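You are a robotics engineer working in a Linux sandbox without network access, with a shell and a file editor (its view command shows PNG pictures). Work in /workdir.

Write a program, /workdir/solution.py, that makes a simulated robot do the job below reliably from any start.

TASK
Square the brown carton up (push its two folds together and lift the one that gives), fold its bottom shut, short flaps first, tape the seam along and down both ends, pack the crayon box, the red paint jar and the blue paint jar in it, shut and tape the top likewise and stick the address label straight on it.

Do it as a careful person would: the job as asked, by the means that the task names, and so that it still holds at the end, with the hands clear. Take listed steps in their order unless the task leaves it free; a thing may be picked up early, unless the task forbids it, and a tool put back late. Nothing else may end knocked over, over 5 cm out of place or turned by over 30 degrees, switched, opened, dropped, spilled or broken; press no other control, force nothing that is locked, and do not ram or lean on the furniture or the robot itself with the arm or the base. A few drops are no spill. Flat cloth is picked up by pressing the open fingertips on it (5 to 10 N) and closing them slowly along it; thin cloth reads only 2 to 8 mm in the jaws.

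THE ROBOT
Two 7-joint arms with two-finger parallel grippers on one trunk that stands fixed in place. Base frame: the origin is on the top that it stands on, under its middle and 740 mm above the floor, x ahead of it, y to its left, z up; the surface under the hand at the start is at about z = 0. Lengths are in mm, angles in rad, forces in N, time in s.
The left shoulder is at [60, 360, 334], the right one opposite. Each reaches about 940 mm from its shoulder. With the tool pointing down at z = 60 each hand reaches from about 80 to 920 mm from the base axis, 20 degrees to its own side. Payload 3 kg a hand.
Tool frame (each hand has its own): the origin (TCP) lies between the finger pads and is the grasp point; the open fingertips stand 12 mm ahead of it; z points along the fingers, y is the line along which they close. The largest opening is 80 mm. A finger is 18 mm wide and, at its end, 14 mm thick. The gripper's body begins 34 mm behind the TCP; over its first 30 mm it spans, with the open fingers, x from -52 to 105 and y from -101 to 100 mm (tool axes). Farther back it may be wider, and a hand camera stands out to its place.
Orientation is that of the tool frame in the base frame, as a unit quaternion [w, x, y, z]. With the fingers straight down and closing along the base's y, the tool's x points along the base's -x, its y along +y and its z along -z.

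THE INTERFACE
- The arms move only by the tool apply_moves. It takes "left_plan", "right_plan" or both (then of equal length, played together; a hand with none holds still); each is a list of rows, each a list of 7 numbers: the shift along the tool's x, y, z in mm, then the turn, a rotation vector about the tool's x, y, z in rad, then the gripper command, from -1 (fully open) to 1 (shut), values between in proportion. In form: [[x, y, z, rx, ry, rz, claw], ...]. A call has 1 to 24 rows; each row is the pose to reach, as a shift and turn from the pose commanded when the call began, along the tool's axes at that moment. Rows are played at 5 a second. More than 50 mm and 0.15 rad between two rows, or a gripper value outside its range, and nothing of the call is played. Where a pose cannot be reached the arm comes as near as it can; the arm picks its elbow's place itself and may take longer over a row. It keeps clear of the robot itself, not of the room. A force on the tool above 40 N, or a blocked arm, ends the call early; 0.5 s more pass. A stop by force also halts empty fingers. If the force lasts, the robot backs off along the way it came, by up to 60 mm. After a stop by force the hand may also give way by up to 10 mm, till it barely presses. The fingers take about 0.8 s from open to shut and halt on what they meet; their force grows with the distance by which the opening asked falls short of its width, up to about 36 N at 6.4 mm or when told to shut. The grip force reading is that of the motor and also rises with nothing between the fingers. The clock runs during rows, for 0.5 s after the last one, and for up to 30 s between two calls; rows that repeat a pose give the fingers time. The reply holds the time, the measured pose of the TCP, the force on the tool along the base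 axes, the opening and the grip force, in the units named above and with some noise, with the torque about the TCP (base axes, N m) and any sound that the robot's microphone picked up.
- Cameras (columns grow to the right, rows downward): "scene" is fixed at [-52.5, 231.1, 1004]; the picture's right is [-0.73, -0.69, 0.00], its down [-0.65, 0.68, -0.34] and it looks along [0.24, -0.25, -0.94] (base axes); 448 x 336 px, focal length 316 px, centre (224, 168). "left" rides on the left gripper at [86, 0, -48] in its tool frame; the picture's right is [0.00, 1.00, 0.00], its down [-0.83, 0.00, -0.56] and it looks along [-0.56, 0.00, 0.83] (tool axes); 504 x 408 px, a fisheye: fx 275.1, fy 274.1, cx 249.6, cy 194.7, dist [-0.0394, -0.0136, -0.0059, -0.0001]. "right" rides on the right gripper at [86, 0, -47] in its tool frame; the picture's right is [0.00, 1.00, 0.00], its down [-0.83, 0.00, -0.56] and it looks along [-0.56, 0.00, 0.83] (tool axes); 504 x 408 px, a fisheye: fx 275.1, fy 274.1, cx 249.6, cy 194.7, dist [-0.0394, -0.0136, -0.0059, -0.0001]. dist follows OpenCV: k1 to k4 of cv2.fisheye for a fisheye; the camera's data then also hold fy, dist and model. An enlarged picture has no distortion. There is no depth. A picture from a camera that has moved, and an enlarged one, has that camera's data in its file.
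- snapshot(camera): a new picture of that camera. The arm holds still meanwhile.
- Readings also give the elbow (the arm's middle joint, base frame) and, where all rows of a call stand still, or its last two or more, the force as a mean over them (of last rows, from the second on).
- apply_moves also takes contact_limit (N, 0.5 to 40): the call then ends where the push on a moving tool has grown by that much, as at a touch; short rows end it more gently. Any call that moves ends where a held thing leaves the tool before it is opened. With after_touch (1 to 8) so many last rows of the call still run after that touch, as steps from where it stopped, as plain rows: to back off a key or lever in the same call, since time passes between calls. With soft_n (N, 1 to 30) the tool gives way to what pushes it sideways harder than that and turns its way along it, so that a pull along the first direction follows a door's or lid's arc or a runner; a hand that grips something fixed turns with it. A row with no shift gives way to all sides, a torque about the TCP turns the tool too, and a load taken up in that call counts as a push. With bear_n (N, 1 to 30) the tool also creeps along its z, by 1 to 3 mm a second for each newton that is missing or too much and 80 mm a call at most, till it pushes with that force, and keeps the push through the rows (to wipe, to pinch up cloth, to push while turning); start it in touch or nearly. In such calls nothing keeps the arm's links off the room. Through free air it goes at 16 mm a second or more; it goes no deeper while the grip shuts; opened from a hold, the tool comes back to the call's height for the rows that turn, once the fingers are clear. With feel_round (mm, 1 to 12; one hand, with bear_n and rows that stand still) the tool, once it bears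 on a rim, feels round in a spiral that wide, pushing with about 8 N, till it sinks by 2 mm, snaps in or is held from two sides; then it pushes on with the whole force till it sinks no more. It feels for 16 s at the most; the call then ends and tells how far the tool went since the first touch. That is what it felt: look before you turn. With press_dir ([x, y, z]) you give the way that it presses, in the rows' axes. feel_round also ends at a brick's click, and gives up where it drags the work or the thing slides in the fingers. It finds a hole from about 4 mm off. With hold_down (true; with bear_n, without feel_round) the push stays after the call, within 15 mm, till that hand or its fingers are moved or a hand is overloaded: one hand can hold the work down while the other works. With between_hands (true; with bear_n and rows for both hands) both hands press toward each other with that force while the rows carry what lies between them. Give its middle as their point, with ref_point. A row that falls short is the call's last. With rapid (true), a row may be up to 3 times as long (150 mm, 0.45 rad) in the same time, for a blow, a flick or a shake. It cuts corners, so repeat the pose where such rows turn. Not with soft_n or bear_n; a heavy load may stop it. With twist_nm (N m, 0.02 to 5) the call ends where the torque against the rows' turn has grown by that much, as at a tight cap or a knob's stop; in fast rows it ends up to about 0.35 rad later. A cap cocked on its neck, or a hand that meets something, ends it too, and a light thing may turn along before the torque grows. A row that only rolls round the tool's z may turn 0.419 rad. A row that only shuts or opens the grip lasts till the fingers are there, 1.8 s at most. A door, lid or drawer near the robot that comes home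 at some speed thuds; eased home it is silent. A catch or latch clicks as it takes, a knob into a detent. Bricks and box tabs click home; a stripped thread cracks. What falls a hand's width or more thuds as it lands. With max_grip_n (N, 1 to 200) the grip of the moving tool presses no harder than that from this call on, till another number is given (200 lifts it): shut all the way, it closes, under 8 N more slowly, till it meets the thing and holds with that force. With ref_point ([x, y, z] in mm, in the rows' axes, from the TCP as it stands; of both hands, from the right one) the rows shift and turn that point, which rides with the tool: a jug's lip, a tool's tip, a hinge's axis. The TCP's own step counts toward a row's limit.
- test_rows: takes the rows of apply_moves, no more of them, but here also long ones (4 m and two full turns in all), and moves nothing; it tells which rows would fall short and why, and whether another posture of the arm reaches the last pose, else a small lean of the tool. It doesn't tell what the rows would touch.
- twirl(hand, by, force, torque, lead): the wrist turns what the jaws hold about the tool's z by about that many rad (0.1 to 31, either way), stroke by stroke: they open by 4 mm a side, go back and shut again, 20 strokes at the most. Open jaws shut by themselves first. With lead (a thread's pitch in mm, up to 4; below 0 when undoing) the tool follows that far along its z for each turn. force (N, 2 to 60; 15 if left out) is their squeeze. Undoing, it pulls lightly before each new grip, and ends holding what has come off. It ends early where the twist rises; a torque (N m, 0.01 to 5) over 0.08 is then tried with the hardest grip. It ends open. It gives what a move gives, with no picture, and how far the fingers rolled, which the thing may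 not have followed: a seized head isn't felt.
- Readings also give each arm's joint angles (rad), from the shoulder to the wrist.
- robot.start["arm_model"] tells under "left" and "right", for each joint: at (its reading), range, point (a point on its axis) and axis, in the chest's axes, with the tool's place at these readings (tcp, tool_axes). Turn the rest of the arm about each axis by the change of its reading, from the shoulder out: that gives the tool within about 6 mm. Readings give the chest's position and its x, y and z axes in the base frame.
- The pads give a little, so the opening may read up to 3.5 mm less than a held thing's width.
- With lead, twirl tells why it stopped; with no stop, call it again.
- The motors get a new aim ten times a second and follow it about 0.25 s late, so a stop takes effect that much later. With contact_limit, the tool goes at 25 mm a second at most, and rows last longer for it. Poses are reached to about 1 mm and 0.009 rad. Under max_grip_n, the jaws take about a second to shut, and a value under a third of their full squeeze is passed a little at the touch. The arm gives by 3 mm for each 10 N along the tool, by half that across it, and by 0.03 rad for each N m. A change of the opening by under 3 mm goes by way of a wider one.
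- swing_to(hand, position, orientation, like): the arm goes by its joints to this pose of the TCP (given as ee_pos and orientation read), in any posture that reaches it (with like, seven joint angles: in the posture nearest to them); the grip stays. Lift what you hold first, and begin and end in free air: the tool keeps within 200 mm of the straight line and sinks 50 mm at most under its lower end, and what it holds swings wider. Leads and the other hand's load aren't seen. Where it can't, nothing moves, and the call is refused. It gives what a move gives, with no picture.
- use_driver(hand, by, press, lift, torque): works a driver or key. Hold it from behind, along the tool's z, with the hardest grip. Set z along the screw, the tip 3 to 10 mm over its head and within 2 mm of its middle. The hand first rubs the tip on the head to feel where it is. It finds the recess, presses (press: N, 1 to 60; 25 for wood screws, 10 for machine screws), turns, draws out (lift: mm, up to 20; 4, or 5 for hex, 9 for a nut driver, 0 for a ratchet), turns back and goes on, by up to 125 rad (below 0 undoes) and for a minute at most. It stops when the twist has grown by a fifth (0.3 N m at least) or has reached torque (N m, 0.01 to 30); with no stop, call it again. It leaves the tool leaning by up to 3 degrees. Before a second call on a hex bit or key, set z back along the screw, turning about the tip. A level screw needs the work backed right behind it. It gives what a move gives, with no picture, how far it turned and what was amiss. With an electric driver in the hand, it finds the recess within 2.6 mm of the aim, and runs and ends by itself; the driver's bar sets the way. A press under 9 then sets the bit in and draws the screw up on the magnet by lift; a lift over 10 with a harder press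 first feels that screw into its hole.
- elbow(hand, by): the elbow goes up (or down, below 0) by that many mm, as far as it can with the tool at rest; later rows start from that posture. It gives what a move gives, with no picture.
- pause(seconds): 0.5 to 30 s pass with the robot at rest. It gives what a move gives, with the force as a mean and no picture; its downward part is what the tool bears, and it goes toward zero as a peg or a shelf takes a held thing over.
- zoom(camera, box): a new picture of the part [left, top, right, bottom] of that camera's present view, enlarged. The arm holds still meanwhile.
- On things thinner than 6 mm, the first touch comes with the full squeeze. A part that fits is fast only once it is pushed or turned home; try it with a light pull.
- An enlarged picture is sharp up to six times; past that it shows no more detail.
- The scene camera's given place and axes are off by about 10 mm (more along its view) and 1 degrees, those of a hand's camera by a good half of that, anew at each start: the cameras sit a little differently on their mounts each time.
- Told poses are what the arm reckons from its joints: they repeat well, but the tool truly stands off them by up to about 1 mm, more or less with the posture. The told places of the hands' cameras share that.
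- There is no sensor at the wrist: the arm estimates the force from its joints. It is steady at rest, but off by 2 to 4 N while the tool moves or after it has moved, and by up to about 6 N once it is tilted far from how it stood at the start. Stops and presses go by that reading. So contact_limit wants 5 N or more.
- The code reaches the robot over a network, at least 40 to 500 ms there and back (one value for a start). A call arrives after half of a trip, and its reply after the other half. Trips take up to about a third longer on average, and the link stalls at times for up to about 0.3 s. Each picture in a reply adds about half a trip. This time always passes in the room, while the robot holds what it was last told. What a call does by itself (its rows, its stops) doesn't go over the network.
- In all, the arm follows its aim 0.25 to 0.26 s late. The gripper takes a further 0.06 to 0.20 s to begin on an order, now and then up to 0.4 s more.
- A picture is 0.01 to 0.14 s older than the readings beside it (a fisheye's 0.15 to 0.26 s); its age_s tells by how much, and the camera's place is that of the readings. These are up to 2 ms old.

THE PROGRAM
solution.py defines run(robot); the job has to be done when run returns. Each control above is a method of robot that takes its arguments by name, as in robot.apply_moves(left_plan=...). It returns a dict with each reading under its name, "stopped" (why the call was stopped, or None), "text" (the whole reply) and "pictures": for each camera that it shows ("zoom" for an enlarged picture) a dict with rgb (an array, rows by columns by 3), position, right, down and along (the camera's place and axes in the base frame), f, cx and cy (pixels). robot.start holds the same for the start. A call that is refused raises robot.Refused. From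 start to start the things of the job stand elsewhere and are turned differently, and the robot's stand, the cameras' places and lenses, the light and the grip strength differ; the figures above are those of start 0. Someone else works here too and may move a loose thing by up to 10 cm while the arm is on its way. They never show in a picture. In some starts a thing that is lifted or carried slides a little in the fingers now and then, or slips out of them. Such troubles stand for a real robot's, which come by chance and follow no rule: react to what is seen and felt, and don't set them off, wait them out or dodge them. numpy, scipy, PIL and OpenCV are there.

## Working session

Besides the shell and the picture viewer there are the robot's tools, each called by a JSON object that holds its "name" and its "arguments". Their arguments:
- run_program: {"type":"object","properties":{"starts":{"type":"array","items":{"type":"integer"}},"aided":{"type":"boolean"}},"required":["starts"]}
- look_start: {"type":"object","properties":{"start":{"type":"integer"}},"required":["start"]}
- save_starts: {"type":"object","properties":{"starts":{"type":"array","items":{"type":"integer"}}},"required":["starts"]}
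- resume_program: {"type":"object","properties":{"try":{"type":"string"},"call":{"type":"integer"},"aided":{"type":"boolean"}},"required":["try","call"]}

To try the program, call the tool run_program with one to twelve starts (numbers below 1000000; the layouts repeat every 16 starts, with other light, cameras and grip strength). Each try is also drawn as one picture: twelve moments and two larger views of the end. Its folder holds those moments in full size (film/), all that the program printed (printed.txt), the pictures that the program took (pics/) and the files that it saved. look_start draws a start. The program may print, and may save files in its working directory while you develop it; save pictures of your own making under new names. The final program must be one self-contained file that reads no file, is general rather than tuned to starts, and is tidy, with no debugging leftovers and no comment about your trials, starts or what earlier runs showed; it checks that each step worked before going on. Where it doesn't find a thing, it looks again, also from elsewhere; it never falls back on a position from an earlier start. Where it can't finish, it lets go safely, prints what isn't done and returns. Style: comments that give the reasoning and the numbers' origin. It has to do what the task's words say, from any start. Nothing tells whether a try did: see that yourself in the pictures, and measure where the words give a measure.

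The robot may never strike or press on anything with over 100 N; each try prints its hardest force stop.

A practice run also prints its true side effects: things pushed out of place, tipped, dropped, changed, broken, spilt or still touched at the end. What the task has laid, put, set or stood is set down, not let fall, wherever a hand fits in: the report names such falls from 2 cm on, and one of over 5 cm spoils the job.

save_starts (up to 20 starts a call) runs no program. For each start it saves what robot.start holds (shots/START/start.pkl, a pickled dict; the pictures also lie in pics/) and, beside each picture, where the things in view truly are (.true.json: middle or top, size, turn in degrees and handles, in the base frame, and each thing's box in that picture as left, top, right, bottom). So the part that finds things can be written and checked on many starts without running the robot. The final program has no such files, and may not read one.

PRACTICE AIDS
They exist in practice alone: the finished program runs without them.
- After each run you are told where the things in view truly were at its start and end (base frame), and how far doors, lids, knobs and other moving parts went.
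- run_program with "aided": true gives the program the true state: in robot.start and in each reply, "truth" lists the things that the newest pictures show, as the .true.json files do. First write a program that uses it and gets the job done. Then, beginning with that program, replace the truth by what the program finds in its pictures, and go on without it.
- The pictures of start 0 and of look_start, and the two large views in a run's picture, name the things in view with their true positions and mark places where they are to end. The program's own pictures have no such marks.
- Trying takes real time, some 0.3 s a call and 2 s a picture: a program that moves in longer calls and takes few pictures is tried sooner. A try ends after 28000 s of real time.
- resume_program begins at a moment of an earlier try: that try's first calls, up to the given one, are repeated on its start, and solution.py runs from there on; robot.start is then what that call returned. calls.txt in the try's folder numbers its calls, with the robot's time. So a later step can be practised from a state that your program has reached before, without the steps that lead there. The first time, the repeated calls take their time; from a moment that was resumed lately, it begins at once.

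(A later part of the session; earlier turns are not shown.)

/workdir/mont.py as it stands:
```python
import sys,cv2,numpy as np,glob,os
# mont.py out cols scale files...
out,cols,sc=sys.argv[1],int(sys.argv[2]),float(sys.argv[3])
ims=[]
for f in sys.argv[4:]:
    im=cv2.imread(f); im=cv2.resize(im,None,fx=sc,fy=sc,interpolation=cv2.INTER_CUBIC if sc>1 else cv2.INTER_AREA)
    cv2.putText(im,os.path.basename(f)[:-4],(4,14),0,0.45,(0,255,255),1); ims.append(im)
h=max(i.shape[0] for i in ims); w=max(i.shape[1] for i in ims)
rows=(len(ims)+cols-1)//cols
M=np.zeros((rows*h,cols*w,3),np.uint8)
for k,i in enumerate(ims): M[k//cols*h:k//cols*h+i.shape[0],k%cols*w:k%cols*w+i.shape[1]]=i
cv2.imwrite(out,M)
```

```bash
cd /workdir && cat t/common.py t/steps.py
```

```text
def leaflet_shapes(T):
    lean = T @ pose((0, -96, 0), turn(X, -28 * DEG))
    return [Block(lean, (-212, 0, 0), (212, 20, 302)), Block(T, (-212, 10, 0), (212, 98, 195))]
def world_from_truth(m, spy):
    t = spy.truth
    fp = lambda n: flat_pose(*t[n]['centre'][:2], t[n]['yaw'] * DEG)
    if 'carton leaflet' in t: m.things['leaflet'] = leaflet_shapes(fp('carton leaflet'))
    else: m.things['leaflet'] = leaflet_shapes(flat_pose(510, -165, -90 * DEG))
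    if 'goods board' in t: m.things['goods'] = [Block(fp('goods board'), (-85, -80, 0), (85, 80, 46))]
    m.things['feeder'] = [Block(flat_pose(60, 165, 0), (-85, -60, 0), (60, 60, 76))]
    m.things['gun'] = [Post((188, -480), 56, 58), Block(flat_pose(170, -515, 10 * DEG), (-155, -35, 0), (153, 0, 56))]
    m.things["wall"] = [Block(pose(), (722, -2000, 0), (900, 2000, 2000)), Block(pose(), (-900, -1300, 0), (900, -1070, 2000)), Block(pose(), (450,-2000,712),(900,2000,1100))]
def state(spy, tag='', cam='scene', box=None):
    r = spy.zoom(camera=cam, box=box) if box else spy.snapshot(camera=cam)
    s = []
    for t in r.get('truth') or []:
        n = t['name']
        if n.startswith('brown carton') and 'now' in t: s.append(n[13:].replace(' flap', '').replace('bottom', 'B').replace('top', 'T') + f"={t['now']:.0f}")
        elif n in ('brown carton',) or ('tape' in n and ('gun' not in n or t['centre'][2]>32)): s.append(f"{n} {t.get('centre')} yaw {t.get('yaw')} tilt {t.get('tilt')};")
    log('STATE', tag, ' '.join(sorted(s)))
    return r
def down(heading, tilt=0.0):
    """tool down, camera (tool x) toward heading; tilt>0 leans the hand's back toward the camera side"""
    h = vec(np.cos(heading), np.sin(heading), 0)
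    return axes(-Z * np.cos(tilt) - h * np.sin(tilt), x=h + Z * -np.sin(tilt) * 1e-3)
def drag(m, hand, F, G, press, z, skip=()):
    a = m.arm[hand]
    m.travel(hand, [moved(F @ press, Z*(z+60)), moved(F@press, Z*(z+14)), moved(G@press,Z*(z+14))], fingers=False, skip=skip)
    m.shift(hand, -Z*38)
    m.follow(**{hand:[moved(a.aim, -Z*20)]}, contact_limit=6, speed=15)
    m.follow(**{hand:[a.aim]}, dwell=4, bear_n=10)
    log(m.follow(**{hand:[G @ inv(F) @ a.aim]}, bear_n=10, speed=90), a.T[:3,3], a.force)
    m.shift(hand, Z*70)
def move_leaflet(m, A, B):
    R = m.arm['right']
    g = pose((0, -94, 0), turn(X, -27.5 * DEG)) @ pose((0, 0, 287), turn(Y,-35*DEG)@axes(-Z, x=X))
    up = pose((0, 0, -45))
    m.grip('right', 50)
    m.travel('right', [A@g@up, A@g, B@g, B@g@up], skip=('leaflet',))
    m.move('right', A@g, speed=60); m.robot.snapshot(camera='right'); f0=R.force
    log('leaflet width', m.grip('right', 0), R.force-f0)
    m.move('right', moved(A@g,Z*4)); m.rest(); log(R.force-f0, R.moment)
    m.move('right', moved(B@g,Z*4), B@g)
    m.grip('right', 50); m.move('right', B@g@up)
    m.things['leaflet'] = leaflet_shapes(B)
CAMT = pose((86,0,-48), Rotation.from_matrix(np.array([[0,1,0],[-0.827,0,-0.562],[-0.562,0,0.827]]).T).as_matrix())
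def campose(pos, target, right):
    return pose(pos, axes(vec(*target)-vec(*pos), x=right)) @ inv(CAMT)

def begin(robot):
    spy = Spy(robot); m = Motion(spy); world_from_truth(m, spy)
    m.things['leaflet'] = leaflet_shapes(flat_pose(510,-820,-90*DEG))
    m.things['goods'] = [Block(flat_pose(338,205,0), (-85, -80, 0), (85, 80, 46))]
    return spy, m, m.arm['left'], m.arm['right']
box=[205,0,345,105]
def roll_paths(c, a, n, dest, yaw, sign, z0=0, lean=45*DEG):
    """c contact middle, a long axis (to left), n left end wall normal; turn sign*90deg about a"""
    u0 = turn(a, -sign*45*DEG) @ Z
    out = {}
    for hand, s in (('left', 1), ('right', -1)):
        u = unit(u0 - n*(n@u0)); nn = s*n
        R = axes(-nn*np.cos(lean) - u*np.sin(lean), x=nn)
        out[hand] = lambda g, R=R, s=s: placed(R, (-9,0,12.4), c + s*a*(104+g))
    moves = []
    for f in np.linspace(0,1,7):
        p = c + f*(dest-c); p[2] = 152
        moves.append(pose(p, turn(Z, yaw*f) @ turn(a, sign*f*90*DEG)) @ pose(-c))
    moves.append(moved(moves[-1], Z*(dest[2]-152)))
    return out, moves
def roll(m, spy, c, a, n, dest, yaw, sign):
    H, moves = roll_paths(c, a, n, dest, yaw, sign)
    L, R = m.arm['left'], m.arm['right']
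    for h in H:
        m.grip(h, 60)
        m.travel(h, [H[h](40), H[h](0)] + [M@H[h](0) for M in moves] + [moves[-1]@H[h](30)], skip=('carton',))
    m.move_both(**{h: [H[h](8)] for h in H}); f0 = (L.force-R.force)@a
    m.move_both(**{h: [H[h](-4)] for h in H}, speed=25); log('squeeze', ((L.force-R.force)@a-f0)/2)
    m.move_both(**{h: [M@H[h](-4) for M in moves] for h in H}, speed=90, spin=0.5); log('squeeze', L.force-R.force)
    state(spy, 'rolled', box=box)
    m.move_both(**{h: [moves[-1]@H[h](g) for g in (4,40)] for h in H}, speed=50)
    state(spy, 'let go', box=box)
def gun_shapes(G):
    return [Post(at(G,(37,8,0)),54,55), Block(G,(-154,-28,14),(-25,-10,44)), Block(G,(60,-63,0),(154,0,52))]
def grasp(side,tilt,x=-42,z=31): return pose((x,-19,z), turn(Y,-tilt*DEG)@axes(-Z,x=X*side))
def gunpose(C,s,z,gamma):
    return C@placed(axes(Y,x=vec(np.cos(gamma*DEG),0,-np.sin(gamma*DEG))),(141.5,-50.5,28),(s,0,z))
def carry(m,A,B,z):
    def P(C,h,g,up=0): return C@pose(R=turn(Z,0 if h=='left' else np.pi))@placed(down(0,35*DEG),(-9,0,12.4),(104+g,0,z+up))
    way=densify([A,B],50,.1)
    for h in OTHER:
        m.grip(h,60); m.travel(h,[P(A,h,40),P(A,h,0)]+[P(C,h,0,6) for C in way]+[P(B,h,40)],skip=('carton',))
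    m.move_both(**{h:[P(A,h,10)] for h in OTHER}); m.move_both(**{h:[P(A,h,-4)] for h in OTHER},speed=25)
    m.move_both(**{h:[P(C,h,-4,6) for C in way]+[P(B,h,-4)] for h in OTHER},speed=80,spin=.4)
    m.move_both(**{h:[P(B,h,4),P(B,h,40)] for h in OTHER},speed=60)
def hold_path(C,s,tilt,side=1,r=60):
    out=[]
    for f in (30,45,55,65,75,85,90):
        d=r*np.sin(f*DEG)-4*np.cos(f*DEG); z=r*np.cos(f*DEG)+4*np.sin(f*DEG)-4
        out.append((C@placed(turn(Y,tilt*DEG)@axes(-Z,x=X*side),(9*side*np.sign(tilt),0,12.4),(s,0,z)),min(80,2*(70-d))))
    out[0]=(out[1][0],80)
    return [(moved(out[0][0],Z*45),80)]+out
def gun_load(g):
    b=[(x,-19,29,18) for x in (-140,-110,-80)]+[(37+30*np.cos(a),8+30*np.sin(a),28,34) for a in np.arange(6)*np.pi/3]+[(105,-30,28,28),(137,-45,15,19),(137,-45,40,19)]
    b=np.array(b,float); b[:,:3]=at(inv(g),b[:,:3]); return b
def zoom_at(spy,p,half,cam='scene',tag=''):
    v=View(spy.start['pictures'][cam] if MOCK else spy.snapshot(camera=cam)['pictures'][cam]) if cam!='scene' or 'V' not in spy.__dict__ else spy.V
    if cam=='scene': spy.V=v
    u=v.pixel(vec(*p)); r=half/norm(vec(*p)-v.T[:3,3])*v.f[0]; h,w=v.rgb.shape[:2]
    u=np.clip(u,r,(w-r,h-r))
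    return state(spy,tag,cam,box=[int(u[0]-r),int(u[1]-r),int(u[0]+r),int(u[1]+r)])
def tape_rig(robot):
    spy,m,L,R=begin(robot); del m.things['gun']
    C=flat_pose(463,-100,116*DEG,171); g=grasp(1,22); R.load=gun_load(g); R.opening=0
    m.things['carton']=[Block(C,(-104,-76,-171),(104,76,0))]
    def go(*ps,speed=30,look=True):
        st=m.follow(right=[gunpose(C,*a)@g for a in ps],speed=speed)
        G=inv(C)@R.T@inv(g)
        log(ps[-1],st,'roller',at(G,(141.5,-50.5,28)),'gam',np.arctan2(-G[2,0],G[0,0])/DEG,'F',R.force@C[:3,:3],'M',R.moment@C[:3,:3],'w',R.width,'LF',L.force@C[:3,:3])
        if look:
            zoom_at(spy,at(C,(ps[-1][0],0,ps[-1][1])),100)
            if not MOCK: log('   gun off',(vec(*spy.truth['red tape gun']['centre'])-at(R.T@inv(g),(0,0,29)))@C[:3,:3])
        if st: raise Failed(st)
    return spy,m,L,R,C,g,go
def look_from(m,hand,target,pos,n=8):
    Ts=[campose(pos,target,vec(np.cos(a),np.sin(a),0.01)) for a in np.arange(n)*2*np.pi/n]
    Ts.sort(key=lambda T:gap(T,m.arm[hand].T)[1]+3*T[2,2])
    for T in Ts:
        if m.margin(hand,[T])>25: return m.travel(hand,[T])
    raise Failed('no look')
def swept(m,hand,path):
    a=m.arm[hand]; tr=m.postures(hand,[a.aim]+path,seeds=[a.q],other=False)[0][0]
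    P,r=a.chain.balls(tr,a.on_tool()); return Balls(P.reshape(-1,3),np.tile(r,len(P)))
TIP=12.4; FLAP=71.0
def side_frame(C, heading, long):
    """at a flap's hinge: x outward, z up"""
    return C @ pose(R=turn(Z, heading)) @ pose((72, 0, 48) if long else (102, 0, 44))
def flap_path(S, R, corners, angles, r, inward=True):
    """Tool poses that roll a fingertip on a flap without sliding"""
    sign = 1 if inward else -1
    path, last = [], None
    for f in angles:
        u, n = vec(-np.sin(f), 0, np.cos(f)), sign * vec(np.cos(f), 0, np.sin(f))
        k = np.argmin(corners @ R.T @ n)
        if last is not None and k != last and n @ R[:, 2] < 0:
            r += u @ R @ (corners[k] - corners[last])
        last = k
        if n @ R[:, 2] > 0:     # the flap's edge lies on the finger's side
            T = placed(R, corners[k] - (FLAP - r) * Z, FLAP * u + 2 * n)
        else:
            T = placed(R, corners[k], r * u + 2 * n)
        T[1, 3] = -(R @ corners.mean(0))[1]
        path.append(S @ T)
    return path
def short_paths(C, hand, a0, a1, r, tilt=20):
    S = side_frame(C, 0 if hand == 'left' else np.pi, False); out = []
    for side in (1, -1):
        R = turn(Z, -side*15*DEG) @ turn(Y, tilt*DEG) @ axes(-Z, x=side*Y)
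        k = -np.sign(R[0, 1])
        corners = np.array([(x, k*y, TIP) for x in (-9, 9) for y in (40, 54)])
        out.append(flap_path(S, R, corners, np.linspace(a0, a1, 1+int(abs(a1-a0)/8))*DEG, r, a1 > a0))
    return S, out
def long_paths(C, hand, a0, a1, r, tilt):
    S = side_frame(C, -np.pi/2 if hand == 'left' else np.pi/2, True)
    return S, [flap_path(S, down(0, tilt*DEG), np.array([(-9, 0, TIP), (9, 0, TIP)]), np.linspace(a0, a1, 1+int(abs(a1-a0)/8))*DEG, r, a1 > a0)]
def roll2(m, spy, K, K2, sign, first, offset):
    """K, K2: carton frames (x long axis) before and after; offset: grip place in K"""
    moves = [moved(between(K, K2, f), Z*(152-between(K, K2, f)[2, 3])) for f in np.linspace(0, 1, 7)] + [K2]
    def H(h, g):
        e = 1 if h == 'left' else -1
        up = K[:3, :3].T @ turn(K[:3, 0], -sign*first*DEG) @ Z
        return placed(axes(-e*X - up, x=e*X), (-9, 0, TIP), offset + e*(104+g)*X)
    for h in OTHER: m.grip(h, 60)
    m.travel_both({h: [[K@H(h, 40), K@H(h, 0)] + [M@H(h, 0) for M in moves] + [K2@H(h, 40)]] for h in OTHER}, skip=('carton',))
    m.move_both(**{h: [K@H(h, 8)] for h in OTHER}); m.move_both(**{h: [K@H(h, -4)] for h in OTHER}, speed=25)
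    m.move_both(**{h: [M@H(h, -4) for M in moves] for h in OTHER}, speed=90, spin=0.5); log('squeeze', m.arm['left'].force-m.arm['right'].force)
    m.move_both(**{h: [K2@H(h, g) for g in (4, 40)] for h in OTHER}, speed=50)
    m.things['carton'] = [Block(K2, (-104, -74, -50), (104, 74, 119))]
    zoom_at(spy, K2[:3, 3], 200)
ITEM={'box':dict(h=22,w=52,s=34,y=5,yaw=0,roll=22,tilt=22,pitch=10,off=30,depth=13,drop=17),'jar':dict(h=40,w=48,s=14,y=29,yaw=29,roll=12,tilt=22,pitch=0,off=3,depth=17,drop=11.5)}
def item_grasp(k):
    d=ITEM[k]; return placed(turn(X,d['tilt']*DEG)@axes(-Z,x=Y),(0,0,TIP),(0,d['off'],d['h']/2-d['depth']))
def slot(C,k,e,c):
    d=ITEM[k]
    return C@flat_pose(e*d['s'],c*d['y'],(0 if c>0 else np.pi)+e*c*d['yaw']*DEG,-42+d['h']/2+d['drop'])@pose(R=turn(Y,-e*c*d['roll']*DEG)@turn(X,d['pitch']*DEG))

def fold_paths(C, hand, long, a0, a1, r, roll=20, pitch=25, s=25, op=80):
    S = side_frame(C, (0 if hand == 'left' else np.pi) + long*np.pi/2, abs(long)); out = []
    sign = 1 if a1 > a0 else -1
    for side in (1, -1):
        R = turn(Z, -side*15*DEG*(not long)) @ turn(Y, roll*DEG) @ turn(X, long*pitch*DEG) @ axes(-Z, x=side*Y)
        k = -np.sign(R[0, 1])
        corners = np.array([(x, k*y, TIP) for x in (-9, 9) for y in ((op/2, op/2+14) if op else (-14, 14))]) @ R.T
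        face = R @ vec(0, 0.32*k*(sign > 0 if op else sign), -1); face /= norm(face[::2])
        path, last, rr = [], None, r
        for f in np.linspace(a0, a1, 1+int(abs(a1-a0)/8))*DEG:
            u, n = vec(-np.sin(f), 0, np.cos(f)), sign*vec(np.cos(f), 0, np.sin(f))
            c = corners[np.argmin(corners @ n)]
            if last is not None and face @ n > 0: rr += u @ (c - last)
            last = c
            p = 2*n - c + (rr*u if face @ n > 0 else FLAP*u - (FLAP-rr)*face)
            p[1] = -long*s - corners[:, 1].mean()
            path.append(S @ pose(p, R))
        out.append(path)
    return out
def fold(m,spy,C,long,a0,a1,r,back,**k):
    for h in OTHER: m.grip(h,k.get('op',80))
    ps={}
    for h in OTHER:
        ps[h]=[]
        for q in fold_paths(C,h,long,a0,a1,r,**k):
            if a0<-30: q=[moved(q[0],unit((q[0]-q[-1])[:3,3]*(1,1,0))*12)]+q
            n=int((back-a0)/(a1-a0)*(len(q)-1))
            ps[h].append([moved(q[0],Z*75)]+q+q[-2:n-1:-1]+[moved(q[n],Z*80)]); deep=len(q)+1
    ps=m.travel_both(ps,skip=('carton',)); L,R=m.arm['left'],m.arm['right']
    m.move_both(**{h:ps[h][1:2] for h in OTHER},speed=80); f0=L.force,R.force
    for a,b in ((2,6),(6,deep),(deep,99)):
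        m.move_both(**{h:ps[h][a:b] for h in OTHER},speed=60 if b<99 else 100); log(b,(L.force-f0[0])@C[:3,:3],(R.force-f0[1])@C[:3,:3]); zoom_at(spy,C[:3,3]+Z*40,200)
```

```bash
cd /workdir && for f in e4 e5 e7 e9 e13 e11 e16 e18 e19 e20 e21 e24 e25; do echo "##### $f"; cat t/$f.py; done; cat mock.py last.sh ws.py vw.py
```

```text
##### e4
box=[215,5,375,125]
def run(robot):
    spy = Spy(robot); m = Motion(spy); world_from_truth(m, spy)
    L, R = m.arm['left'], m.arm['right']
    m.move_both(left=[moved(L.aim, Z*80)], right=[moved(R.aim, Z*80)])
    move_leaflet(m, flat_pose(510,-165,-90*DEG), flat_pose(510,-820,-90*DEG))
    F = flat_pose(111, -165, -90*DEG); G = flat_pose(480, -135, -90*DEG)
    drag(m,'left',F,G,pose((-40,45,0),down(90*DEG)),10)
    m.shift('left', Y*130)
    state(spy, 'dragged', box=box)
    if not MOCK: t = spy.truth["brown carton"]; G = flat_pose(*t['centre'][:2], t['yaw']*DEG)
    m.grip('left', 50); m.grip('right', 50)
    def lp(x, h, tilt): return G @ placed(down(np.pi, tilt*DEG), (-9,0,12.4), (x,0,h+18*np.sin(tilt*DEG)))
    def rp(x, h, tilt): return G @ placed(down(np.pi, -tilt*DEG), (9,0,12.4), (x,0,h))
    m.travel('left', [lp(-110,40,7), lp(-110,2,7), lp(-100,6,30)], fingers=False, least=-5)
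    m.travel('right', [rp(250,60,10), rp(250,9,10), rp(220,60,0), rp(110,140,0)], fingers=False)
    m.move_both(left=[lp(-108,8,7)], right=[rp(248,10,10)], speed=80)
    m.move_both(left=[lp(-108,0.8,7),lp(-100,0.8,7)], right=[rp(248,6,10),rp(240,6,10)], speed=30)
    f0=L.force[1]-R.force[1]
    def rep(tag): log(tag,'F',(L.force[1]-R.force[1]-f0)/2, L.force,R.force, at(inv(G)@L.T,(-9,0,12.4)), at(inv(G)@R.T,(9,0,12.4)))
    rep('touch')
    def at_angle(a,c):
        r=a*DEG; s=np.clip((a-45)/35,0,1)
        return lp(-100-4*np.sin(r)+c, 0.8+6*s, 7+23*s), rp(100+140*np.cos(r)+3*np.sin(r)-c, 4+140*np.sin(r)-3*np.cos(r), 10-10*min(a/40,1))
    a0,c0=2,0
    for a1,c1 in ((2,2),(7,2),(7,8),(12,8),(20,7),(40,5),(60,4),(80,4)):
        ps=[at_angle(a,c) for a,c in zip(np.linspace(a0,a1,4)[1:],np.linspace(c0,c1,4)[1:])]; a0,c0=a1,c1
        st=m.follow(left=[p[0] for p in ps], right=[p[1] for p in ps], speed=50); rep((a1,c1,st))
        if c1>2: state(spy, a1, box=box)
    for a1 in (72,64,56,45):
        st=m.follow(right=[at_angle(a1,0)[1]], speed=50); rep((a1,st))
        state(spy, a1, box=box)
    m.rest(10); state(spy,'later',box=box)
##### e5
def run(robot):
    spy,m,L,R=begin(robot)
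    G = flat_pose(478, -135, -91*DEG)
    def lp(x, h, tilt): return G @ placed(down(np.pi, tilt*DEG), (-9,0,12.4), (x,0,h+18*np.sin(tilt*DEG)))
    def rp(x, h, tilt): return G @ placed(down(np.pi, -tilt*DEG), (9,0,12.4), (x,0,h))
    L.aim=lp(-100,.8,7)
    f0=L.force[1]-R.force[1]
    def rep(tag): log(tag,'F',(L.force[1]-R.force[1]-f0)/2, L.force[2],R.force[2], at(inv(G)@L.T,(-9,0,12.4))[::2], at(inv(G)@R.T,(9,0,12.4))[::2])
    def at_angle(a,c):
        r=a*DEG; s=np.clip((a-45)/35,0,1); u=np.clip((a-8)/20,0,1)
        return lp(-100-4*np.sin(r)+c, 0.6+6*s, 10+20*s), rp(100+140*np.cos(r)+3*np.sin(r)-c, 4+140*np.sin(r)-4*u, 18-23*np.clip((a-8)/40,0,1))
    a0,c0=2,0
    for a1,c1 in ((2,0),(2,12),(8,12),(14,10),(20,8),(40,6),(60,5),(80,5)):
        ps=[at_angle(a,c) for a,c in zip(np.linspace(a0,a1,4)[1:],np.linspace(c0,c1,4)[1:])]; a0,c0=a1,c1
        st=m.follow(left=[p[0] for p in ps], right=[p[1] for p in ps], speed=50); rep((a1,c1,st))
        if a1>2: state(spy, a1, box=box)
        if st: return
    for a1 in (72,64,56,45):
        st=m.follow(right=[at_angle(a1,0)[1]], speed=50); rep((a1,st))
        state(spy, a1, box=box)
    m.rest(10); state(spy,'later',box=box)
##### e7
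def run(robot):
    spy,m,L,R=begin(robot)
    G = flat_pose(478, -135, -91*DEG)
    def lp(x, h, tilt): return G @ placed(down(np.pi, tilt*DEG), (-9,0,12.4), (x,0,h))
    def rp(x, h, tilt): return G @ placed(down(np.pi, -tilt*DEG), (9,0,12.4), (x,0,h))
    def rep(tag): log(tag,'F',(L.force-R.force)[1:]/2, at(inv(G)@L.T,(-9,0,12.4))[::2], at(inv(G)@R.T,(9,0,12.4))[::2])
    def at_angle(a,c):
        psi=np.interp(a,[0,40,80,150],[0,40,72,72]); phi=a-psi
        A=vec(100,4)+200*vec(-np.cos(phi*DEG),np.sin(phi*DEG)); B=vec(100,4)+140*vec(np.cos(psi*DEG),np.sin(psi*DEG))
        d=unit(B-A)*c
        return lp(*(A+d+(-3,-1)), np.interp(a,[40,80],[10,24])), rp(*(B-d+(3,-4)), np.interp(a,[40,80,140],[0,0,48]))
    a0,c0=40,6
    for a1,c1 in ((60,3),(80,2),(110,2),(120,2),(130,2),(140,2),(120,0),(100,-1),(90,-2),(80,-2)):
        ps=[at_angle(a,c) for a,c in zip(np.linspace(a0,a1,6)[1:],np.linspace(c0,c1,6)[1:])]; a0,c0=a1,c1
        st=m.follow(left=[p[0] for p in ps], right=[p[1] for p in ps], speed=50); rep((a1,c1,st))
        state(spy, a1, box=box)
        if st: return
    m.move_both(right=[moved(R.aim,vec(0,-80,0))], left=[moved(L.aim,vec(0,5,-15))], speed=40)
    state(spy,'released',box=box)
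##### e9
def run(robot):
    spy,m,L,R=begin(robot)
    m.move_both(left=[moved(L.aim,vec(0,40,20))],right=[moved(R.aim,vec(0,-20,20))])
    G = flat_pose(477,-138,-91*DEG); th=76*DEG
    m.things['carton']=[Block(G,(-104,-119,0),(138,119,146))]
    c=at(G,(70*np.cos(th),0,4+70*np.sin(th))); a=-G[:3,0]; n=G[:3,:3]@vec(-np.sin(th),0,np.cos(th))
    roll(m,spy,c,a,n,vec(460,-100,120),1*DEG,1)
##### e13
def run(robot):
    spy,m,L,R=begin(robot)
    C=flat_pose(455,-97,92*DEG,163)
    m.things['carton']=[Block(C,(-104,-76,-163),(104,76,75))]
    def P(h,d,z,side,tilt=20,yaw=15,op=80):
        S=C@pose(R=turn(Z,0 if h=='left' else np.pi))
        R0=turn(Z,-side*yaw*DEG)@turn(Y,tilt*DEG)@axes(-Z,x=side*Y)
        k=-np.sign(R0[0,1])
        return S@placed(R0,(0,k*op/2,12.4),(100-d,0,z))
    def arc(h,f,side):
        r=np.interp(f,[0,20,40,90,150],[45,42,36,30,28])
        return P(h,r*np.sin(f*DEG)-4*np.cos(f*DEG),r*np.cos(f*DEG)+4*np.sin(f*DEG),side)
    sides={}
    for h in OTHER:
        m.grip(h,80)
        path=lambda s:[P(h,0,90,s)]+[arc(h,f,s) for f in (40,90,150)]
        mg={s:m.margin(h,path(s),skip=('carton',),other=False) for s in (1,-1)}; log(h,mg)
        sides[h]=max(mg,key=mg.get)
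        m.travel(h,path(sides[h]),skip=('carton',))
    m.move_both(**{h:[arc(h,40,sides[h])] for h in OTHER},speed=60); f0=L.force,R.force; a0=40
    state(spy,box=box)
    for a1 in (90,115,125,135,145,155,162):
        st=m.follow(**{h:[arc(h,f,sides[h]) for f in np.linspace(a0,a1,4)[1:]] for h in OTHER},speed=30); a0=a1
        log(a1,st,L.force-f0[0],R.force-f0[1]); state(spy,cam='left');state(spy,cam='right')
        if st or norm(L.force-f0[0])>22: break
    m.follow(**{h:[arc(h,f,sides[h]) for f in (120,90,60)]+[P(h,0,90,sides[h])] for h in OTHER},speed=50)
    state(spy,box=box); state(spy,cam='left'); state(spy,cam='right')
##### e11
def run(robot):
    spy,m,L,R=begin(robot)
    C=flat_pose(454,-97.5,91*DEG)
    m.things['carton']=[Block(C,(-104,-76,0),(104,76,238))]
    def P(h,d,z,t,off=0):
        S=C@pose(R=turn(Z,-np.pi/2 if h=='left' else np.pi/2))
        return S@placed(down(0,t*DEG),(-9,0,12.4),(70-d,off,167+z))
    def arc(h,f):
        r=np.interp(f,[0,50,90],[56,52,36]); t=np.interp(f,[0,60],[15,25])
        return P(h,r*np.sin(f*DEG)-4*np.cos(f*DEG),r*np.cos(f*DEG)+4*np.sin(f*DEG)+np.interp(f,[65,90],[0,7.5]),t)
    for h in OTHER:
        m.grip(h,80)
        m.travel(h,[P(h,-35,70,15)]+[arc(h,f) for f in (0,40,90)],skip=('carton',))
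    m.move_both(**{h:[P(h,-20,56,15)] for h in OTHER}); f0=L.force,R.force; a0=-10
    for a1 in (8,16,25,35,50,70,88,94,100):
        st=m.follow(**{h:[arc(h,f) for f in np.linspace(a0,a1,4)[1:]] for h in OTHER},speed=30); a0=a1
        log(a1,st,L.force-f0[0],R.force-f0[1]); state(spy,cam='left')
        if st or norm(L.force-f0[0])>20: break
    state(spy,box=box); state(spy,cam='right')
    m.follow(**{h:[arc(h,f) for f in np.linspace(a0,10,6)[1:]]+[P(h,-35,80,15)] for h in OTHER},speed=50)
    state(spy,box=box)
##### e16
def run(robot):
    spy,m,L,R,C,g,go=tape_rig(robot)
    m.follow(left=[moved(L.aim,-Z*6)],speed=30)
    go((-108,-45,50)); go((-108,-25,50)); go((-108,-5,50)); go((-110,5,50),(-106,11,55)); go((-90,10,70)); go((-70,10,85))
    log([ (k,v) for k,v in spy.truth.items() if 'tape' in k])
##### e18
def run(robot):
    spy,m,L,R,C,g,go=tape_rig(robot)
    go((-68,6,85),look=False); go((-40,6,88),look=False)
    S=C@placed(down(-np.pi/2,36*DEG),(9,0,12.4),(10,-65,-2))
    m.shift('left',Z*30); m.move('left',(moved(S,Z*30),70))
    sw=swept(m,'right',[gunpose(C,*a)@g for a in ((0,6,120),(104,6,130),(116,0,150),(116,-55,150),(130,-55,128))])
    log(m.postures('left',[moved(S,Z*30),S],skip=('carton',),extra=[sw])[1][:4])
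    m.travel('left',[moved(S,Z*30),S],skip=('carton',),extra=[sw])
    m.move('left',moved(S,-Z*4),speed=30); log(L.force,m.clearance('left',L.q,('carton',),extra=[sw]))
    go((0,5,120),speed=50,look=False); go((60,4,130),speed=50); go((98,4,130),speed=50)
    go((110,6,130),(118,4,140),(119,-10,150)); go((108,-10,150),look=False)
    go((108,-30,150));go((108,-52,150))
    for a in ((109,-52,140),(110,-52,134),(112,-52,130)): go(a,look=False)
    go((135,-45,130),(170,-20,140),look=False); zoom_at(spy,at(C,(104,0,-20)),100)
##### e19
def run(robot):
    spy,m,L,R,C,g,go=tape_rig(robot)
    m.shift('left',Z*60)
    G=flat_pose(260,-560,10*DEG)
    m.travel('right',[moved(G@g,Z*60),moved(G@g,Z*25)]); m.move('right',moved(G@g,Z*1.5),speed=50); m.grip('right',50); R.load=NO_LOAD
    m.shift('right',Z*60); m.things['gun']=gun_shapes(G)
    K0=flat_pose(465,-100,117*DEG,119)@pose(R=turn(X,np.pi)); K1=flat_pose(420,-180,115*DEG,74)@pose(R=turn(X,-np.pi/2)); K2=flat_pose(420,-210,115*DEG,50)
    roll2(m,spy,K0,K1,1,60,vec(0,0,0)); roll2(m,spy,K1,K2,1,55,vec(0,-15,15))
    C=K2
    for h in OTHER: m.grip(h,80)
    ps={}
    for h in OTHER:
        S,p=short_paths(C,h,8,-150,52); ps[h]=[[moved(q[0],Z*70)]+q for q in p]
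    ps=m.travel_both(ps,skip=('carton',)); f0=L.force,R.force
    for a,b in ((1,2),(2,8),(8,14),(14,17),(17,18),(18,19),(19,20),(20,21)):
        st=m.follow(**{h:ps[h][a:b] for h in OTHER},speed=40); log(b,st,(L.force-f0[0])@C[:3,:3],(R.force-f0[1])@C[:3,:3]); state(spy,cam='left')
        if st or norm(L.force-f0[0])>14: break
    m.follow(**{h:ps[h][b-1:8:-1]+[moved(ps[h][9],Z*100)] for h in OTHER},speed=80); zoom_at(spy,C[:3,3],200)
##### e20
def run(robot):
    spy,m,L,R=begin(robot)
    m.things['gun']=gun_shapes(flat_pose(260,-560,10*DEG))
    C=flat_pose(420,-212,114.3*DEG,50)
    m.follow(left=[moved(L.aim,C[:3,0]*10+Z*1),moved(L.aim,C[:3,0]*30+Z*40)],right=[moved(R.aim,-C[:3,0]*10),moved(R.aim,-C[:3,0]*30+Z*40)],speed=40)
    m.things['carton']=[Block(C,(-104,-74,-50),(104,74,119))]
    for h in OTHER: m.grip(h,80)
    ps={}
    for h in OTHER:
        S,p=short_paths(C,h,8,-152,52); ps[h]=[[moved(q[0],Z*70)]+q for q in p]
    ps=m.travel_both(ps,skip=('carton',)); f0=L.force,R.force
    for a,b in ((1,2),(2,8),(8,14),(14,17),(17,18),(18,19),(19,20),(20,21),(21,22)):
        st=m.follow(**{h:ps[h][a:b] for h in OTHER},speed=40); log(b,8-8*(b-2),st,(L.force-f0[0])@C[:3,:3],(R.force-f0[1])@C[:3,:3]); zoom_at(spy,C[:3,3],200)
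        if st or norm(L.force-f0[0])>14: break
    m.follow(**{h:ps[h][b-1:8:-1]+[moved(ps[h][9],Z*100)] for h in OTHER},speed=80); zoom_at(spy,C[:3,3],200)
##### e21
def run(robot):
    spy,m,L,R=begin(robot)
    m.things['gun']=gun_shapes(flat_pose(260,-560,10*DEG))
    C=flat_pose(417.5,-212,113.3*DEG,50)
    m.things['carton']=[Block(C,(-104,-74,-50),(104,74,119)),Block(C,(-174,-74,-50),(174,74,60))]
    fold(m,spy,C,1,12,-118,52,-45,roll=0,pitch=20,op=0)
    m.things['carton']=[Block(C,(-104,-132,-50),(104,132,92)),Block(C,(-174,-74,-50),(174,74,60))]
    m.park('right')
    del m.things['goods']
    items={'box':flat_pose(337,247,-86*DEG,17),'red':pose((384,161,26)),'blue':pose((294,159,26))}
    m.things['box']=[Block(items['box'],(-26,-48,-17),(26,48,11))]
    for n in ('red','blue'): m.things[n]=[Post(items[n][:3,3],24,46)]
    for n,e,c in (('box',-1,1),('red',1,1),('blue',1,-1)):
        k='box' if n=='box' else 'jar'; g=item_grasp(k); end=slot(C,k,e,c)@g
        m.grip('left',72)
        paths=[]
        for a in np.arange(0,360,180 if k=='box' else 30):
            T=items[n]@pose(R=turn(Z,a*DEG))@g
            paths.append([moved(T,Z*70),moved(T,Z*3),moved(T,Z*160),moved(end,Z*150),end])
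        p=m.travel('left',*paths,skip=('carton',n))
        m.move('left',moved(p[1],-Z*3),speed=60); log('width',m.grip('left',0)); f0=L.force
        m.move('left',*p[2:4]); state(spy,cam='left'); log('w',L.width,L.force-f0)
        m.move('left',moved(end,Z*60)); st=m.follow(left=[moved(end,-Z*4)],contact_limit=5,speed=20)
        log(n,st,L.T[:3,3]-end[:3,3],L.force-f0); state(spy,cam='left'); zoom_at(spy,C[:3,3]+Z*40,200)
        m.follow(left=[(L.aim,ITEM[k]['w']+8)],dwell=2); m.move('left',moved(end,Z*150),speed=100); state(spy,cam='left')
##### e24
def run(robot):
    spy,m,L,R=begin(robot)
    m.things['gun']=gun_shapes(flat_pose(260,-560,10*DEG))
    C=flat_pose(418,-211.5,113*DEG,50)
    m.things['carton']=[Block(C,(-104,-132,-50),(104,132,96)),Block(C,(-174,-74,-50),(174,74,60))]
    del m.things['goods']
    items={'red':vec(384,161,26),'blue':vec(294,159,26)}
    for n in items: m.things[n]=[Post(items[n],24,46)]
    for n,e,c in (('box',-1,1),('red',1,1),('blue',1,-1)):
        k='box' if n=='box' else 'jar'; g=item_grasp(k); end=slot(C,k,e,c)@g
        if n=='box': L.opening=0; m.move('left',moved(L.aim,Z*40),moved(end,Z*150))
        else:
          while True:
            m.grip('left',72)
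            Ts=[pose(items[n],turn(Z,a*DEG))@g for a in range(0,360,30)]
            p=m.travel('left',*[[moved(T,Z*70),moved(T,Z*3),moved(T,Z*160),moved(end,Z*150),end] for T in Ts],skip=('carton',n))
            m.move('left',moved(p[1],-Z*3),speed=60); log('width',m.grip('left',0))
            if not m.follow(left=p[2:4]): break
            m.rest(2); state(spy,cam='left'); t=min(spy.truth['jars'],key=lambda t:norm(t['centre']-items[n])); log('slipped',t); items[n]=vec(*t['centre'])
        state(spy,cam='left'); f0=L.force
        m.move('left',moved(end,Z*60)); st=m.follow(left=[moved(end,-Z*6)],contact_limit=5,speed=20)
        log(n,st,L.T[:3,3]-end[:3,3],L.force-f0)
        m.follow(left=[(L.aim,ITEM[k]['w']+8)],dwell=2); m.move('left',moved(end,Z*150),speed=100); state(spy,cam='left')
    log([at(inv(C),t['centre']) for t in spy.truth['jars']+[spy.truth['crayon box']]])
    fold(m,spy,C,0,-90,162,48,40)
    state(spy,cam='left')
    fold(m,spy,C,1,-62,96,52,10,roll=6,pitch=20,op=0)
    state(spy,cam='left')
##### e25
def run(robot):
    spy,m,L,R=begin(robot)
    m.things['gun']=gun_shapes(flat_pose(260,-560,10*DEG)); del m.things['goods']
    C=flat_pose(418,-212,113.5*DEG,50)
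    m.things['carton']=[Block(C,(-104,-132,-50),(104,132,96))]
    for hold in (0,15):
        ps={h:min(fold_paths(C,h,0,70,162,48),key=lambda p:gap(p[0],m.arm[h].T)[1]) for h in OTHER}
        m.move_both(**ps,speed=80); state(spy,'deep',box=box)
        if hold: m.rest(hold)
        m.move_both(**{h:ps[h][::-1]+[moved(ps[h][0],Z*60)] for h in OTHER},speed=120); state(spy,cam='scene'); m.rest(5); state(spy,cam='scene')
    for h in OTHER: m.grip(h,0)
    ps=m.travel_both({h:[[moved(q[0],Z*60)]+q for q in fold_paths(C,h,1,-64,96,60,6,22,18,0)] for h in OTHER},skip=('carton',))
    m.move_both(**{h:ps[h][1:11] for h in OTHER},speed=60)
    for i in range(11,len(ps['left'])):
        st=m.follow(**{h:ps[h][i:i+1] for h in OTHER},speed=20); F=(R.force-L.force)@C[:3,:3]/2
        log(-64+8*(i-1),st,F,(R.force+L.force)[2]/2); state(spy,cam='scene')
        for k in range(3):
            if abs(F[1])<16: break
            m.rest(4); F=(R.force-L.force)@C[:3,:3]/2; log('wait',F); state(spy,cam='scene')
        if st or abs(F[1])>25: break
import sys,pickle,runpy,numpy as np
from scipy.spatial.transform import Rotation
import lib
from lib import *
from tr import truth
class Mock:
    class Refused(Exception): pass
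    def __init__(s,start):
        s.start=pickle.load(open(f'/workdir/shots/{start}/start.pkl','rb')); s.tr=truth(start); s.start['truth']=s.tr
        s.a={h:Arm(h,s.start) for h in OTHER}; s.t=0; s.n=0; s.trace=[]
    def rep(s,stopped=None):
        r={'stopped':stopped,'t':round(s.t,1),'text':'','pictures':{}}; s.n+=1
        for h,a in s.a.items():
            T=a.chain.tool_pose(a.q)
            r.update({h+'_ee_pos':T[:3,3],h+'_orientation':np.roll(Rotation.from_matrix(T[:3,:3]).as_quat(),1),h+'_joint angles':a.q,h+'_ft_force':[0,0,0],h+'_moment':[0,0,0],h+'_grip_width':a.opening})
        return r
    def swing_to(s,hand,position,orientation,like=None):
        a=s.a[hand]; a.aim=pose(position,Rotation.from_quat(np.roll(orientation,-1)).as_matrix())
        a.q=a.chain.solve(np.array(like),a.aim,20)[0][0]; s.t+=1.5; return s.rep()
    def apply_moves(s,left_plan=None,right_plan=None,**k):
        for h,p in (('left',left_plan),('right',right_plan)):
            if p is None: continue
            a=s.a[h]; A=a.aim; assert 1<=len(p)<=24
            for row in p:
                T=A@pose(row[:3],turn(row[3:6],1)); d=gap(T,a.aim); assert d[0]<=50.01 and d[1]<=0.1501,d
                a.aim=T; a.q=a.chain.solve(a.q,T,8)[0][0]; a.opening=(1-row[6])*40
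            n=len(p)
        s.t+=n/5+.5
        return s.rep('the force on the tool changed by as much as was asked' if 'contact_limit' in k else None)
    def pause(s,seconds): s.t+=seconds; return s.rep()
    def snapshot(s,camera): r=s.rep(); r['pictures']={camera:s.start['pictures'][camera]}; return r
    def zoom(s,camera,box): r=s.rep(); r['pictures']={'zoom':s.start['pictures']['scene']}; return r
if __name__=='__main__':
    m=Mock(int(sys.argv[1]))
    if len(sys.argv)>2:
        import re
        for line in ''.join(open(f'runs/{r}_start{sys.argv[1]}/log.txt').read() for r in sys.argv[2:]).splitlines():
            k=re.search(r'(?:rows|swing) (left|right).* q \[(.*?)\]',line)
            if k: a=m.a[k[1]]; a.q=np.array(k[2].split(),float); a.aim=a.chain.tool_pose(a.q)
        m.start.update({k:v for k,v in m.rep().items() if k!='pictures'})
    g=runpy.run_path('/workdir/solution.py'); g['run'].__globals__['MOCK']=True
    g['run'](m); print('mock ok',m.t,'s',m.n,'calls')
#!/bin/bash
# last.sh [cols scale] : log of the last run + montage of its zoom pictures
d=$(ls -d /workdir/runs/* | tail -1); echo $d
grep -v '^  ' $d/log.txt | sed "s/ [a-z]* [BT]=-\?0//g" | sed -E "s/ [a-z]* wall=(88|89|90|91|92)//g; s/ [a-z]* B=9[01]//g" | cut -c1-${W:-260} | tail -${N:-60}
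rm -f /workdir/v/m.png; f=$(ls $d/pics/*.png | grep -v '/000_' | tail -${P:-12})
[ -n "$f" ] && python3 /workdir/mont.py /workdir/v/m.png ${1:-4} ${2:-0.8} $f
from mock import *
import lib; lib.log=lambda *a,**k:None
exec(open('t/common.py').read())
mk=Mock(14); spy=Spy(mk); m=Motion(spy); world_from_truth(m,spy); del m.things['goods']
def best(hand,path,**k):
    c=m.arm[hand].chain
    tr,mg,_=m.postures(hand,path,seeds=m.random.uniform(c.low,c.high,(200,7)),other=False,**k)
    if not len(tr): return '   --   '
    return f'{mg[0]:3.0f}/{np.minimum(tr[0]-c.low,c.high-tr[0]).min():.2f}'
from lib import *
import json,glob,time
def load(f,fix=np.eye(4)):
    d=json.load(open(f[:-4]+'.json')); d['rgb']=cv2.imread(f)[:,:,::-1]; return View(d,fix)
def ortho(v,T,x0,x1,y0,y1,s,step=10):
    xs=np.arange(x0,x1,1/s); ys=np.arange(y1,y0,-1/s)
    im=v.colour(grid(T,xs,ys)).clip(0,255).astype(np.uint8)[:,:,::-1].copy(); o=im.copy()
    if step:
        for x in range(int(np.ceil(x0/step))*step,int(x1),step):
            u=int(round((x-x0)*s)); cv2.line(o,(u,0),(u,9999),(0,255,0),1)
        for y in range(int(np.ceil(y0/step))*step,int(y1),step):
            u=int(round((y1-y)*s)); cv2.line(o,(0,u),(9999,u),(0,255,0),1)
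        im=cv2.addWeighted(im,.75,o,.25,0)
        for x in range(int(np.ceil(x0/step))*step,int(x1),step): cv2.putText(im,str(x),(int((x-x0)*s)+1,10),0,.35,(255,255,255))
        for y in range(int(np.ceil(y0/step))*step,int(y1),step): cv2.putText(im,str(y),(0,int((y1-y)*s)-1),0,.35,(255,255,255))
    return im
def sheet(ims,cols,f='v/m.png'):
    h=max(i.shape[0] for i in ims); w=max(i.shape[1] for i in ims); rows=-(-len(ims)//cols)
    o=np.zeros((rows*h,cols*w,3),np.uint8)
    for k,i in enumerate(ims): o[k//cols*h:k//cols*h+i.shape[0],k%cols*w:k%cols*w+i.shape[1]]=i if i.ndim==3 else i[...,None]
    cv2.imwrite(f,o)
```

```bash
cd /workdir && cat s8.py s9.py s7.py tr.py mont.py; ls runs | tail -5; ls runs/046*; python3 tr.py 14 | head -60
```

```text
from s7 import *
import sys
def ev2(W,z,side,tilt):
    g=grasp(side,tilt); R.load=gun_load(g); R.opening=22
    C=flat_pose(W[0],W[1],W[2]*DEG,z)
    return best('right',[gunpose(C,*a)@g for a in P1+P2])
for side,tilt in ((1,22),(1,32)):
 for z in (169,100):
  for hd in (105,115,125):
    print(side,tilt,'z',z,'hd',hd)
    for y in (-120,-180,-240): print('   ',y,' '.join(ev2((x,y,hd),z,side,tilt) for x in (410,440,470,500,530)))
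from ws import *
m.things['leaflet']=leaflet_shapes(flat_pose(510,-820,-90*DEG)); del m.things['gun']
R=m.arm['right']; c=R.chain
for G in (flat_pose(170,-515,10*DEG),flat_pose(170,-515,10*DEG)@pose((20,-28,0))):
  for tilt in (0,10,22,30,36):
    g=grasp(1,tilt); path=[moved(G@g,vec(60,-60,60)),moved(G@g,Z*35),G@g]
    tr,mg,_=m.postures('right',path,seeds=m.random.uniform(c.low,c.high,(400,7)),other=False,opening=40,fingers=False)
    for t,a in list(zip(tr,mg))[:2]: print(tilt,round(a),t[-1],np.minimum(t-c.low,c.high-t).min(0))
from ws import *
exec(open('t/steps.py').read())
m.things['leaflet']=leaflet_shapes(flat_pose(510,-820,-90*DEG)); del m.things['gun']
L,R=m.arm['left'],m.arm['right']
P1=[(-160,-43,50),(-108,-43,50),(-108,-3,50),(-110,7,50),(-106,13,55),(-90,12,70),(-68,8,85),(-40,8,88)]
P2=[(0,7,120),(60,6,130),(98,6,130),(110,8,130),(118,6,140),(119,-8,150),(108,-8,150),(108,-50,150),(112,-50,128),(135,-43,130),(170,-18,140)]
def ev(W,z,side,tilt,goods):
    g=grasp(side,tilt); R.load=gun_load(g); R.opening=22
    m.things.pop('goods',0)
    if goods: m.things['goods']=[Post(goods,112,46)]
    C=flat_pose(W[0],W[1],W[2]*DEG,z)
    path=[gunpose(C,*a)@g for a in P1+P2]
    tr,mg,_=m.postures('right',path,other=False)
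    if not len(tr): return '     --      '
    n1=len(densify(path[:len(P1)],30,.15)); out=(-999,)
    for t,a in list(zip(tr,mg))[:3]:
        def sw(Q): P,r=R.chain.balls(Q,R.on_tool()); return Balls(P.reshape(-1,3),np.tile(r,len(P)))
        b=max(m.margin('left',[x[0] for x in hold_path(C,60,15,s)][::7],other=False,extra=[sw(t[:n1:2])]) for s in (1,-1))
        S=C@placed(down(-np.pi/2,36*DEG),(9,0,12.4),(10,-65,0))
        c=m.margin('left',[S],other=False,extra=[sw(t[n1-1::2])],opening=70)
        if min(a,b,c)>min(out): out=(a,b,c)
    return ' '.join('%4.0f'%v for v in out)
if __name__=='__main__':
  for W in itertools.product((400,440),(-170,-240),(115,128)):
    print(W,' | '.join(ev(W,z,1,22,gd) for z,gd in ((169,(310,25)),(100,None))))
import json,glob,sys
def truth(s):
    out=[]
    for f in sorted(glob.glob(f'shots/{s}/pics/*.true.json')):
        for t in json.load(open(f))['things']:
            t=dict(t); t.pop('box',None)
            if t not in out: out.append(t)
    return out
if __name__=='__main__':
    names=set()
    for s in range(16): names|={t['name'] for t in truth(s)}
    for n in sorted(names):
        if 'shirt' in n or 'rag' in n or 'cloth' in n or 'flap' in n: print(n); continue
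        print(n)
        for s in range(16):
            for t in truth(s):
                if t['name']==n: print('  ',s,' '.join(f'{k}={v}' for k,v in t.items() if k not in('name','tilt','foot_top_z')).replace('.0',''))
import sys,cv2,numpy as np,glob,os
# mont.py out cols scale files...
out,cols,sc=sys.argv[1],int(sys.argv[2]),float(sys.argv[3])
ims=[]
for f in sys.argv[4:]:
    im=cv2.imread(f); im=cv2.resize(im,None,fx=sc,fy=sc,interpolation=cv2.INTER_CUBIC if sc>1 else cv2.INTER_AREA)
    cv2.putText(im,os.path.basename(f)[:-4],(4,14),0,0.45,(0,255,255),1); ims.append(im)
h=max(i.shape[0] for i in ims); w=max(i.shape[1] for i in ims)
rows=(len(ims)+cols-1)//cols
M=np.zeros((rows*h,cols*w,3),np.uint8)
for k,i in enumerate(ims): M[k//cols*h:k//cols*h+i.shape[0],k%cols*w:k%cols*w+i.shape[1]]=i
cv2.imwrite(out,M)
042_start14
043_start14
044_start14
045_start14
046_start14
calls.txt
film
film.png
log.txt
pics
printed.txt
solution.py
address label
   0 centre=[39, 128, 75] size=[62, 90, 0] yaw=-76
   1 centre=[8, 148, 75] size=[62, 90, 0] yaw=-77
   2 centre=[6, 157, 75] size=[62, 90, 0] yaw=-106
   3 centre=[8, 129, 75] size=[62, 90, 0] yaw=-68
   4 centre=[22, 165, 75] size=[62, 90, 0] yaw=-90
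   5 centre=[22, 165, 75] size=[62, 90, 0] yaw=-90
   6 centre=[22, 165, 75] size=[62, 90, 0] yaw=-90
   7 centre=[27, 177, 75] size=[62, 90, 0] yaw=-113
   8 centre=[22, 165, 75] size=[62, 90, 0] yaw=-90
   9 centre=[22, 148, 75] size=[62, 90, 0] yaw=-81
   10 centre=[7, 149, 75] size=[62, 90, 0] yaw=-105
   11 centre=[-2, 175, 75] size=[62, 90, 0] yaw=-91
   12 centre=[22, 165, 75] size=[62, 90, 0] yaw=-90
   13 centre=[41, 169, 75] size=[62, 90, 0] yaw=-84
   14 centre=[22, 165, 75] size=[62, 90, 0] yaw=-90
   15 centre=[22, 165, 75] size=[62, 90, 0] yaw=-90
brown carton
   6 centre=[111, -165, 2] size=[200, 96, 4] yaw=-90
   11 centre=[161, -103, 2] size=[200, 96, 4] yaw=-89
brown carton back top flap
brown carton front top flap
brown carton inside
   0 top=[73, -164, 74] size=[188, 128] yaw=-107
   2 top=[123, -125, 74] size=[188, 128] yaw=-106
   3 top=[111, -147, 74] size=[188, 128] yaw=-61
   4 top=[68, -165, 74] size=[188, 128] yaw=-90
   5 top=[68, -165, 74] size=[188, 128] yaw=-90
   6 top=[68, -165, 74] size=[188, 128] yaw=-90
   7 top=[81, -87, 74] size=[188, 128] yaw=-88
   8 top=[68, -165, 74] size=[188, 128] yaw=-90
   9 top=[31, -180, 74] size=[188, 128] yaw=-87
   10 top=[50, -184, 74] size=[188, 128] yaw=-86
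   11 top=[119, -104, 74] size=[188, 128] yaw=-89
   12 top=[68, -165, 74] size=[188, 128] yaw=-90
   13 top=[85, -130, 74] size=[188, 128] yaw=-95
   14 top=[68, -165, 74] size=[188, 128] yaw=-90
brown carton left top flap
brown carton right top flap
carton leaflet
   0 centre=[514, -173, 133] size=[420, 193, 265] yaw=-93
   1 centre=[526, -138, 133] size=[420, 193, 265] yaw=-97
   2 centre=[516, -170, 133] size=[420, 193, 265] yaw=-86
   3 centre=[497, -146, 133] size=[420, 193, 265] yaw=-82
   4 centre=[510, -165, 133] size=[420, 193, 265] yaw=-90
   5 centre=[510, -165, 133] size=[420, 193, 265] yaw=-90
   6 centre=[510, -165, 133] size=[420, 193, 265] yaw=-90
   7 centre=[492, -173, 133] size=[420, 193, 265] yaw=-92
   8 centre=[510, -165, 133] size=[420, 193, 265] yaw=-90
   9 centre=[512, -188, 133] size=[420, 193, 265] yaw=-96
   10 centre=[514, -176, 133] size=[420, 193, 265] yaw=-97
   11 centre=[506, -164, 133] size=[420, 193, 265] yaw=-82
   12 centre=[510, -165, 133] size=[420, 193, 265] yaw=-90
   13 centre=[499, -191, 133] size=[420, 193, 265] yaw=-95
   14 centre=[510, -165, 133] size=[420, 193, 265] yaw=-90
   15 centre=[510, -165, 133] size=[420, 193, 265] yaw=-90
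crayon box
   0 centre=[363, 158, 17] size=[95, 52, 22] yaw=-40
   1 centre=[285, 76, 17] size=[95, 52, 22] yaw=109
   2 centre=[245, 188, 17] size=[95, 52, 22] yaw=-111
```

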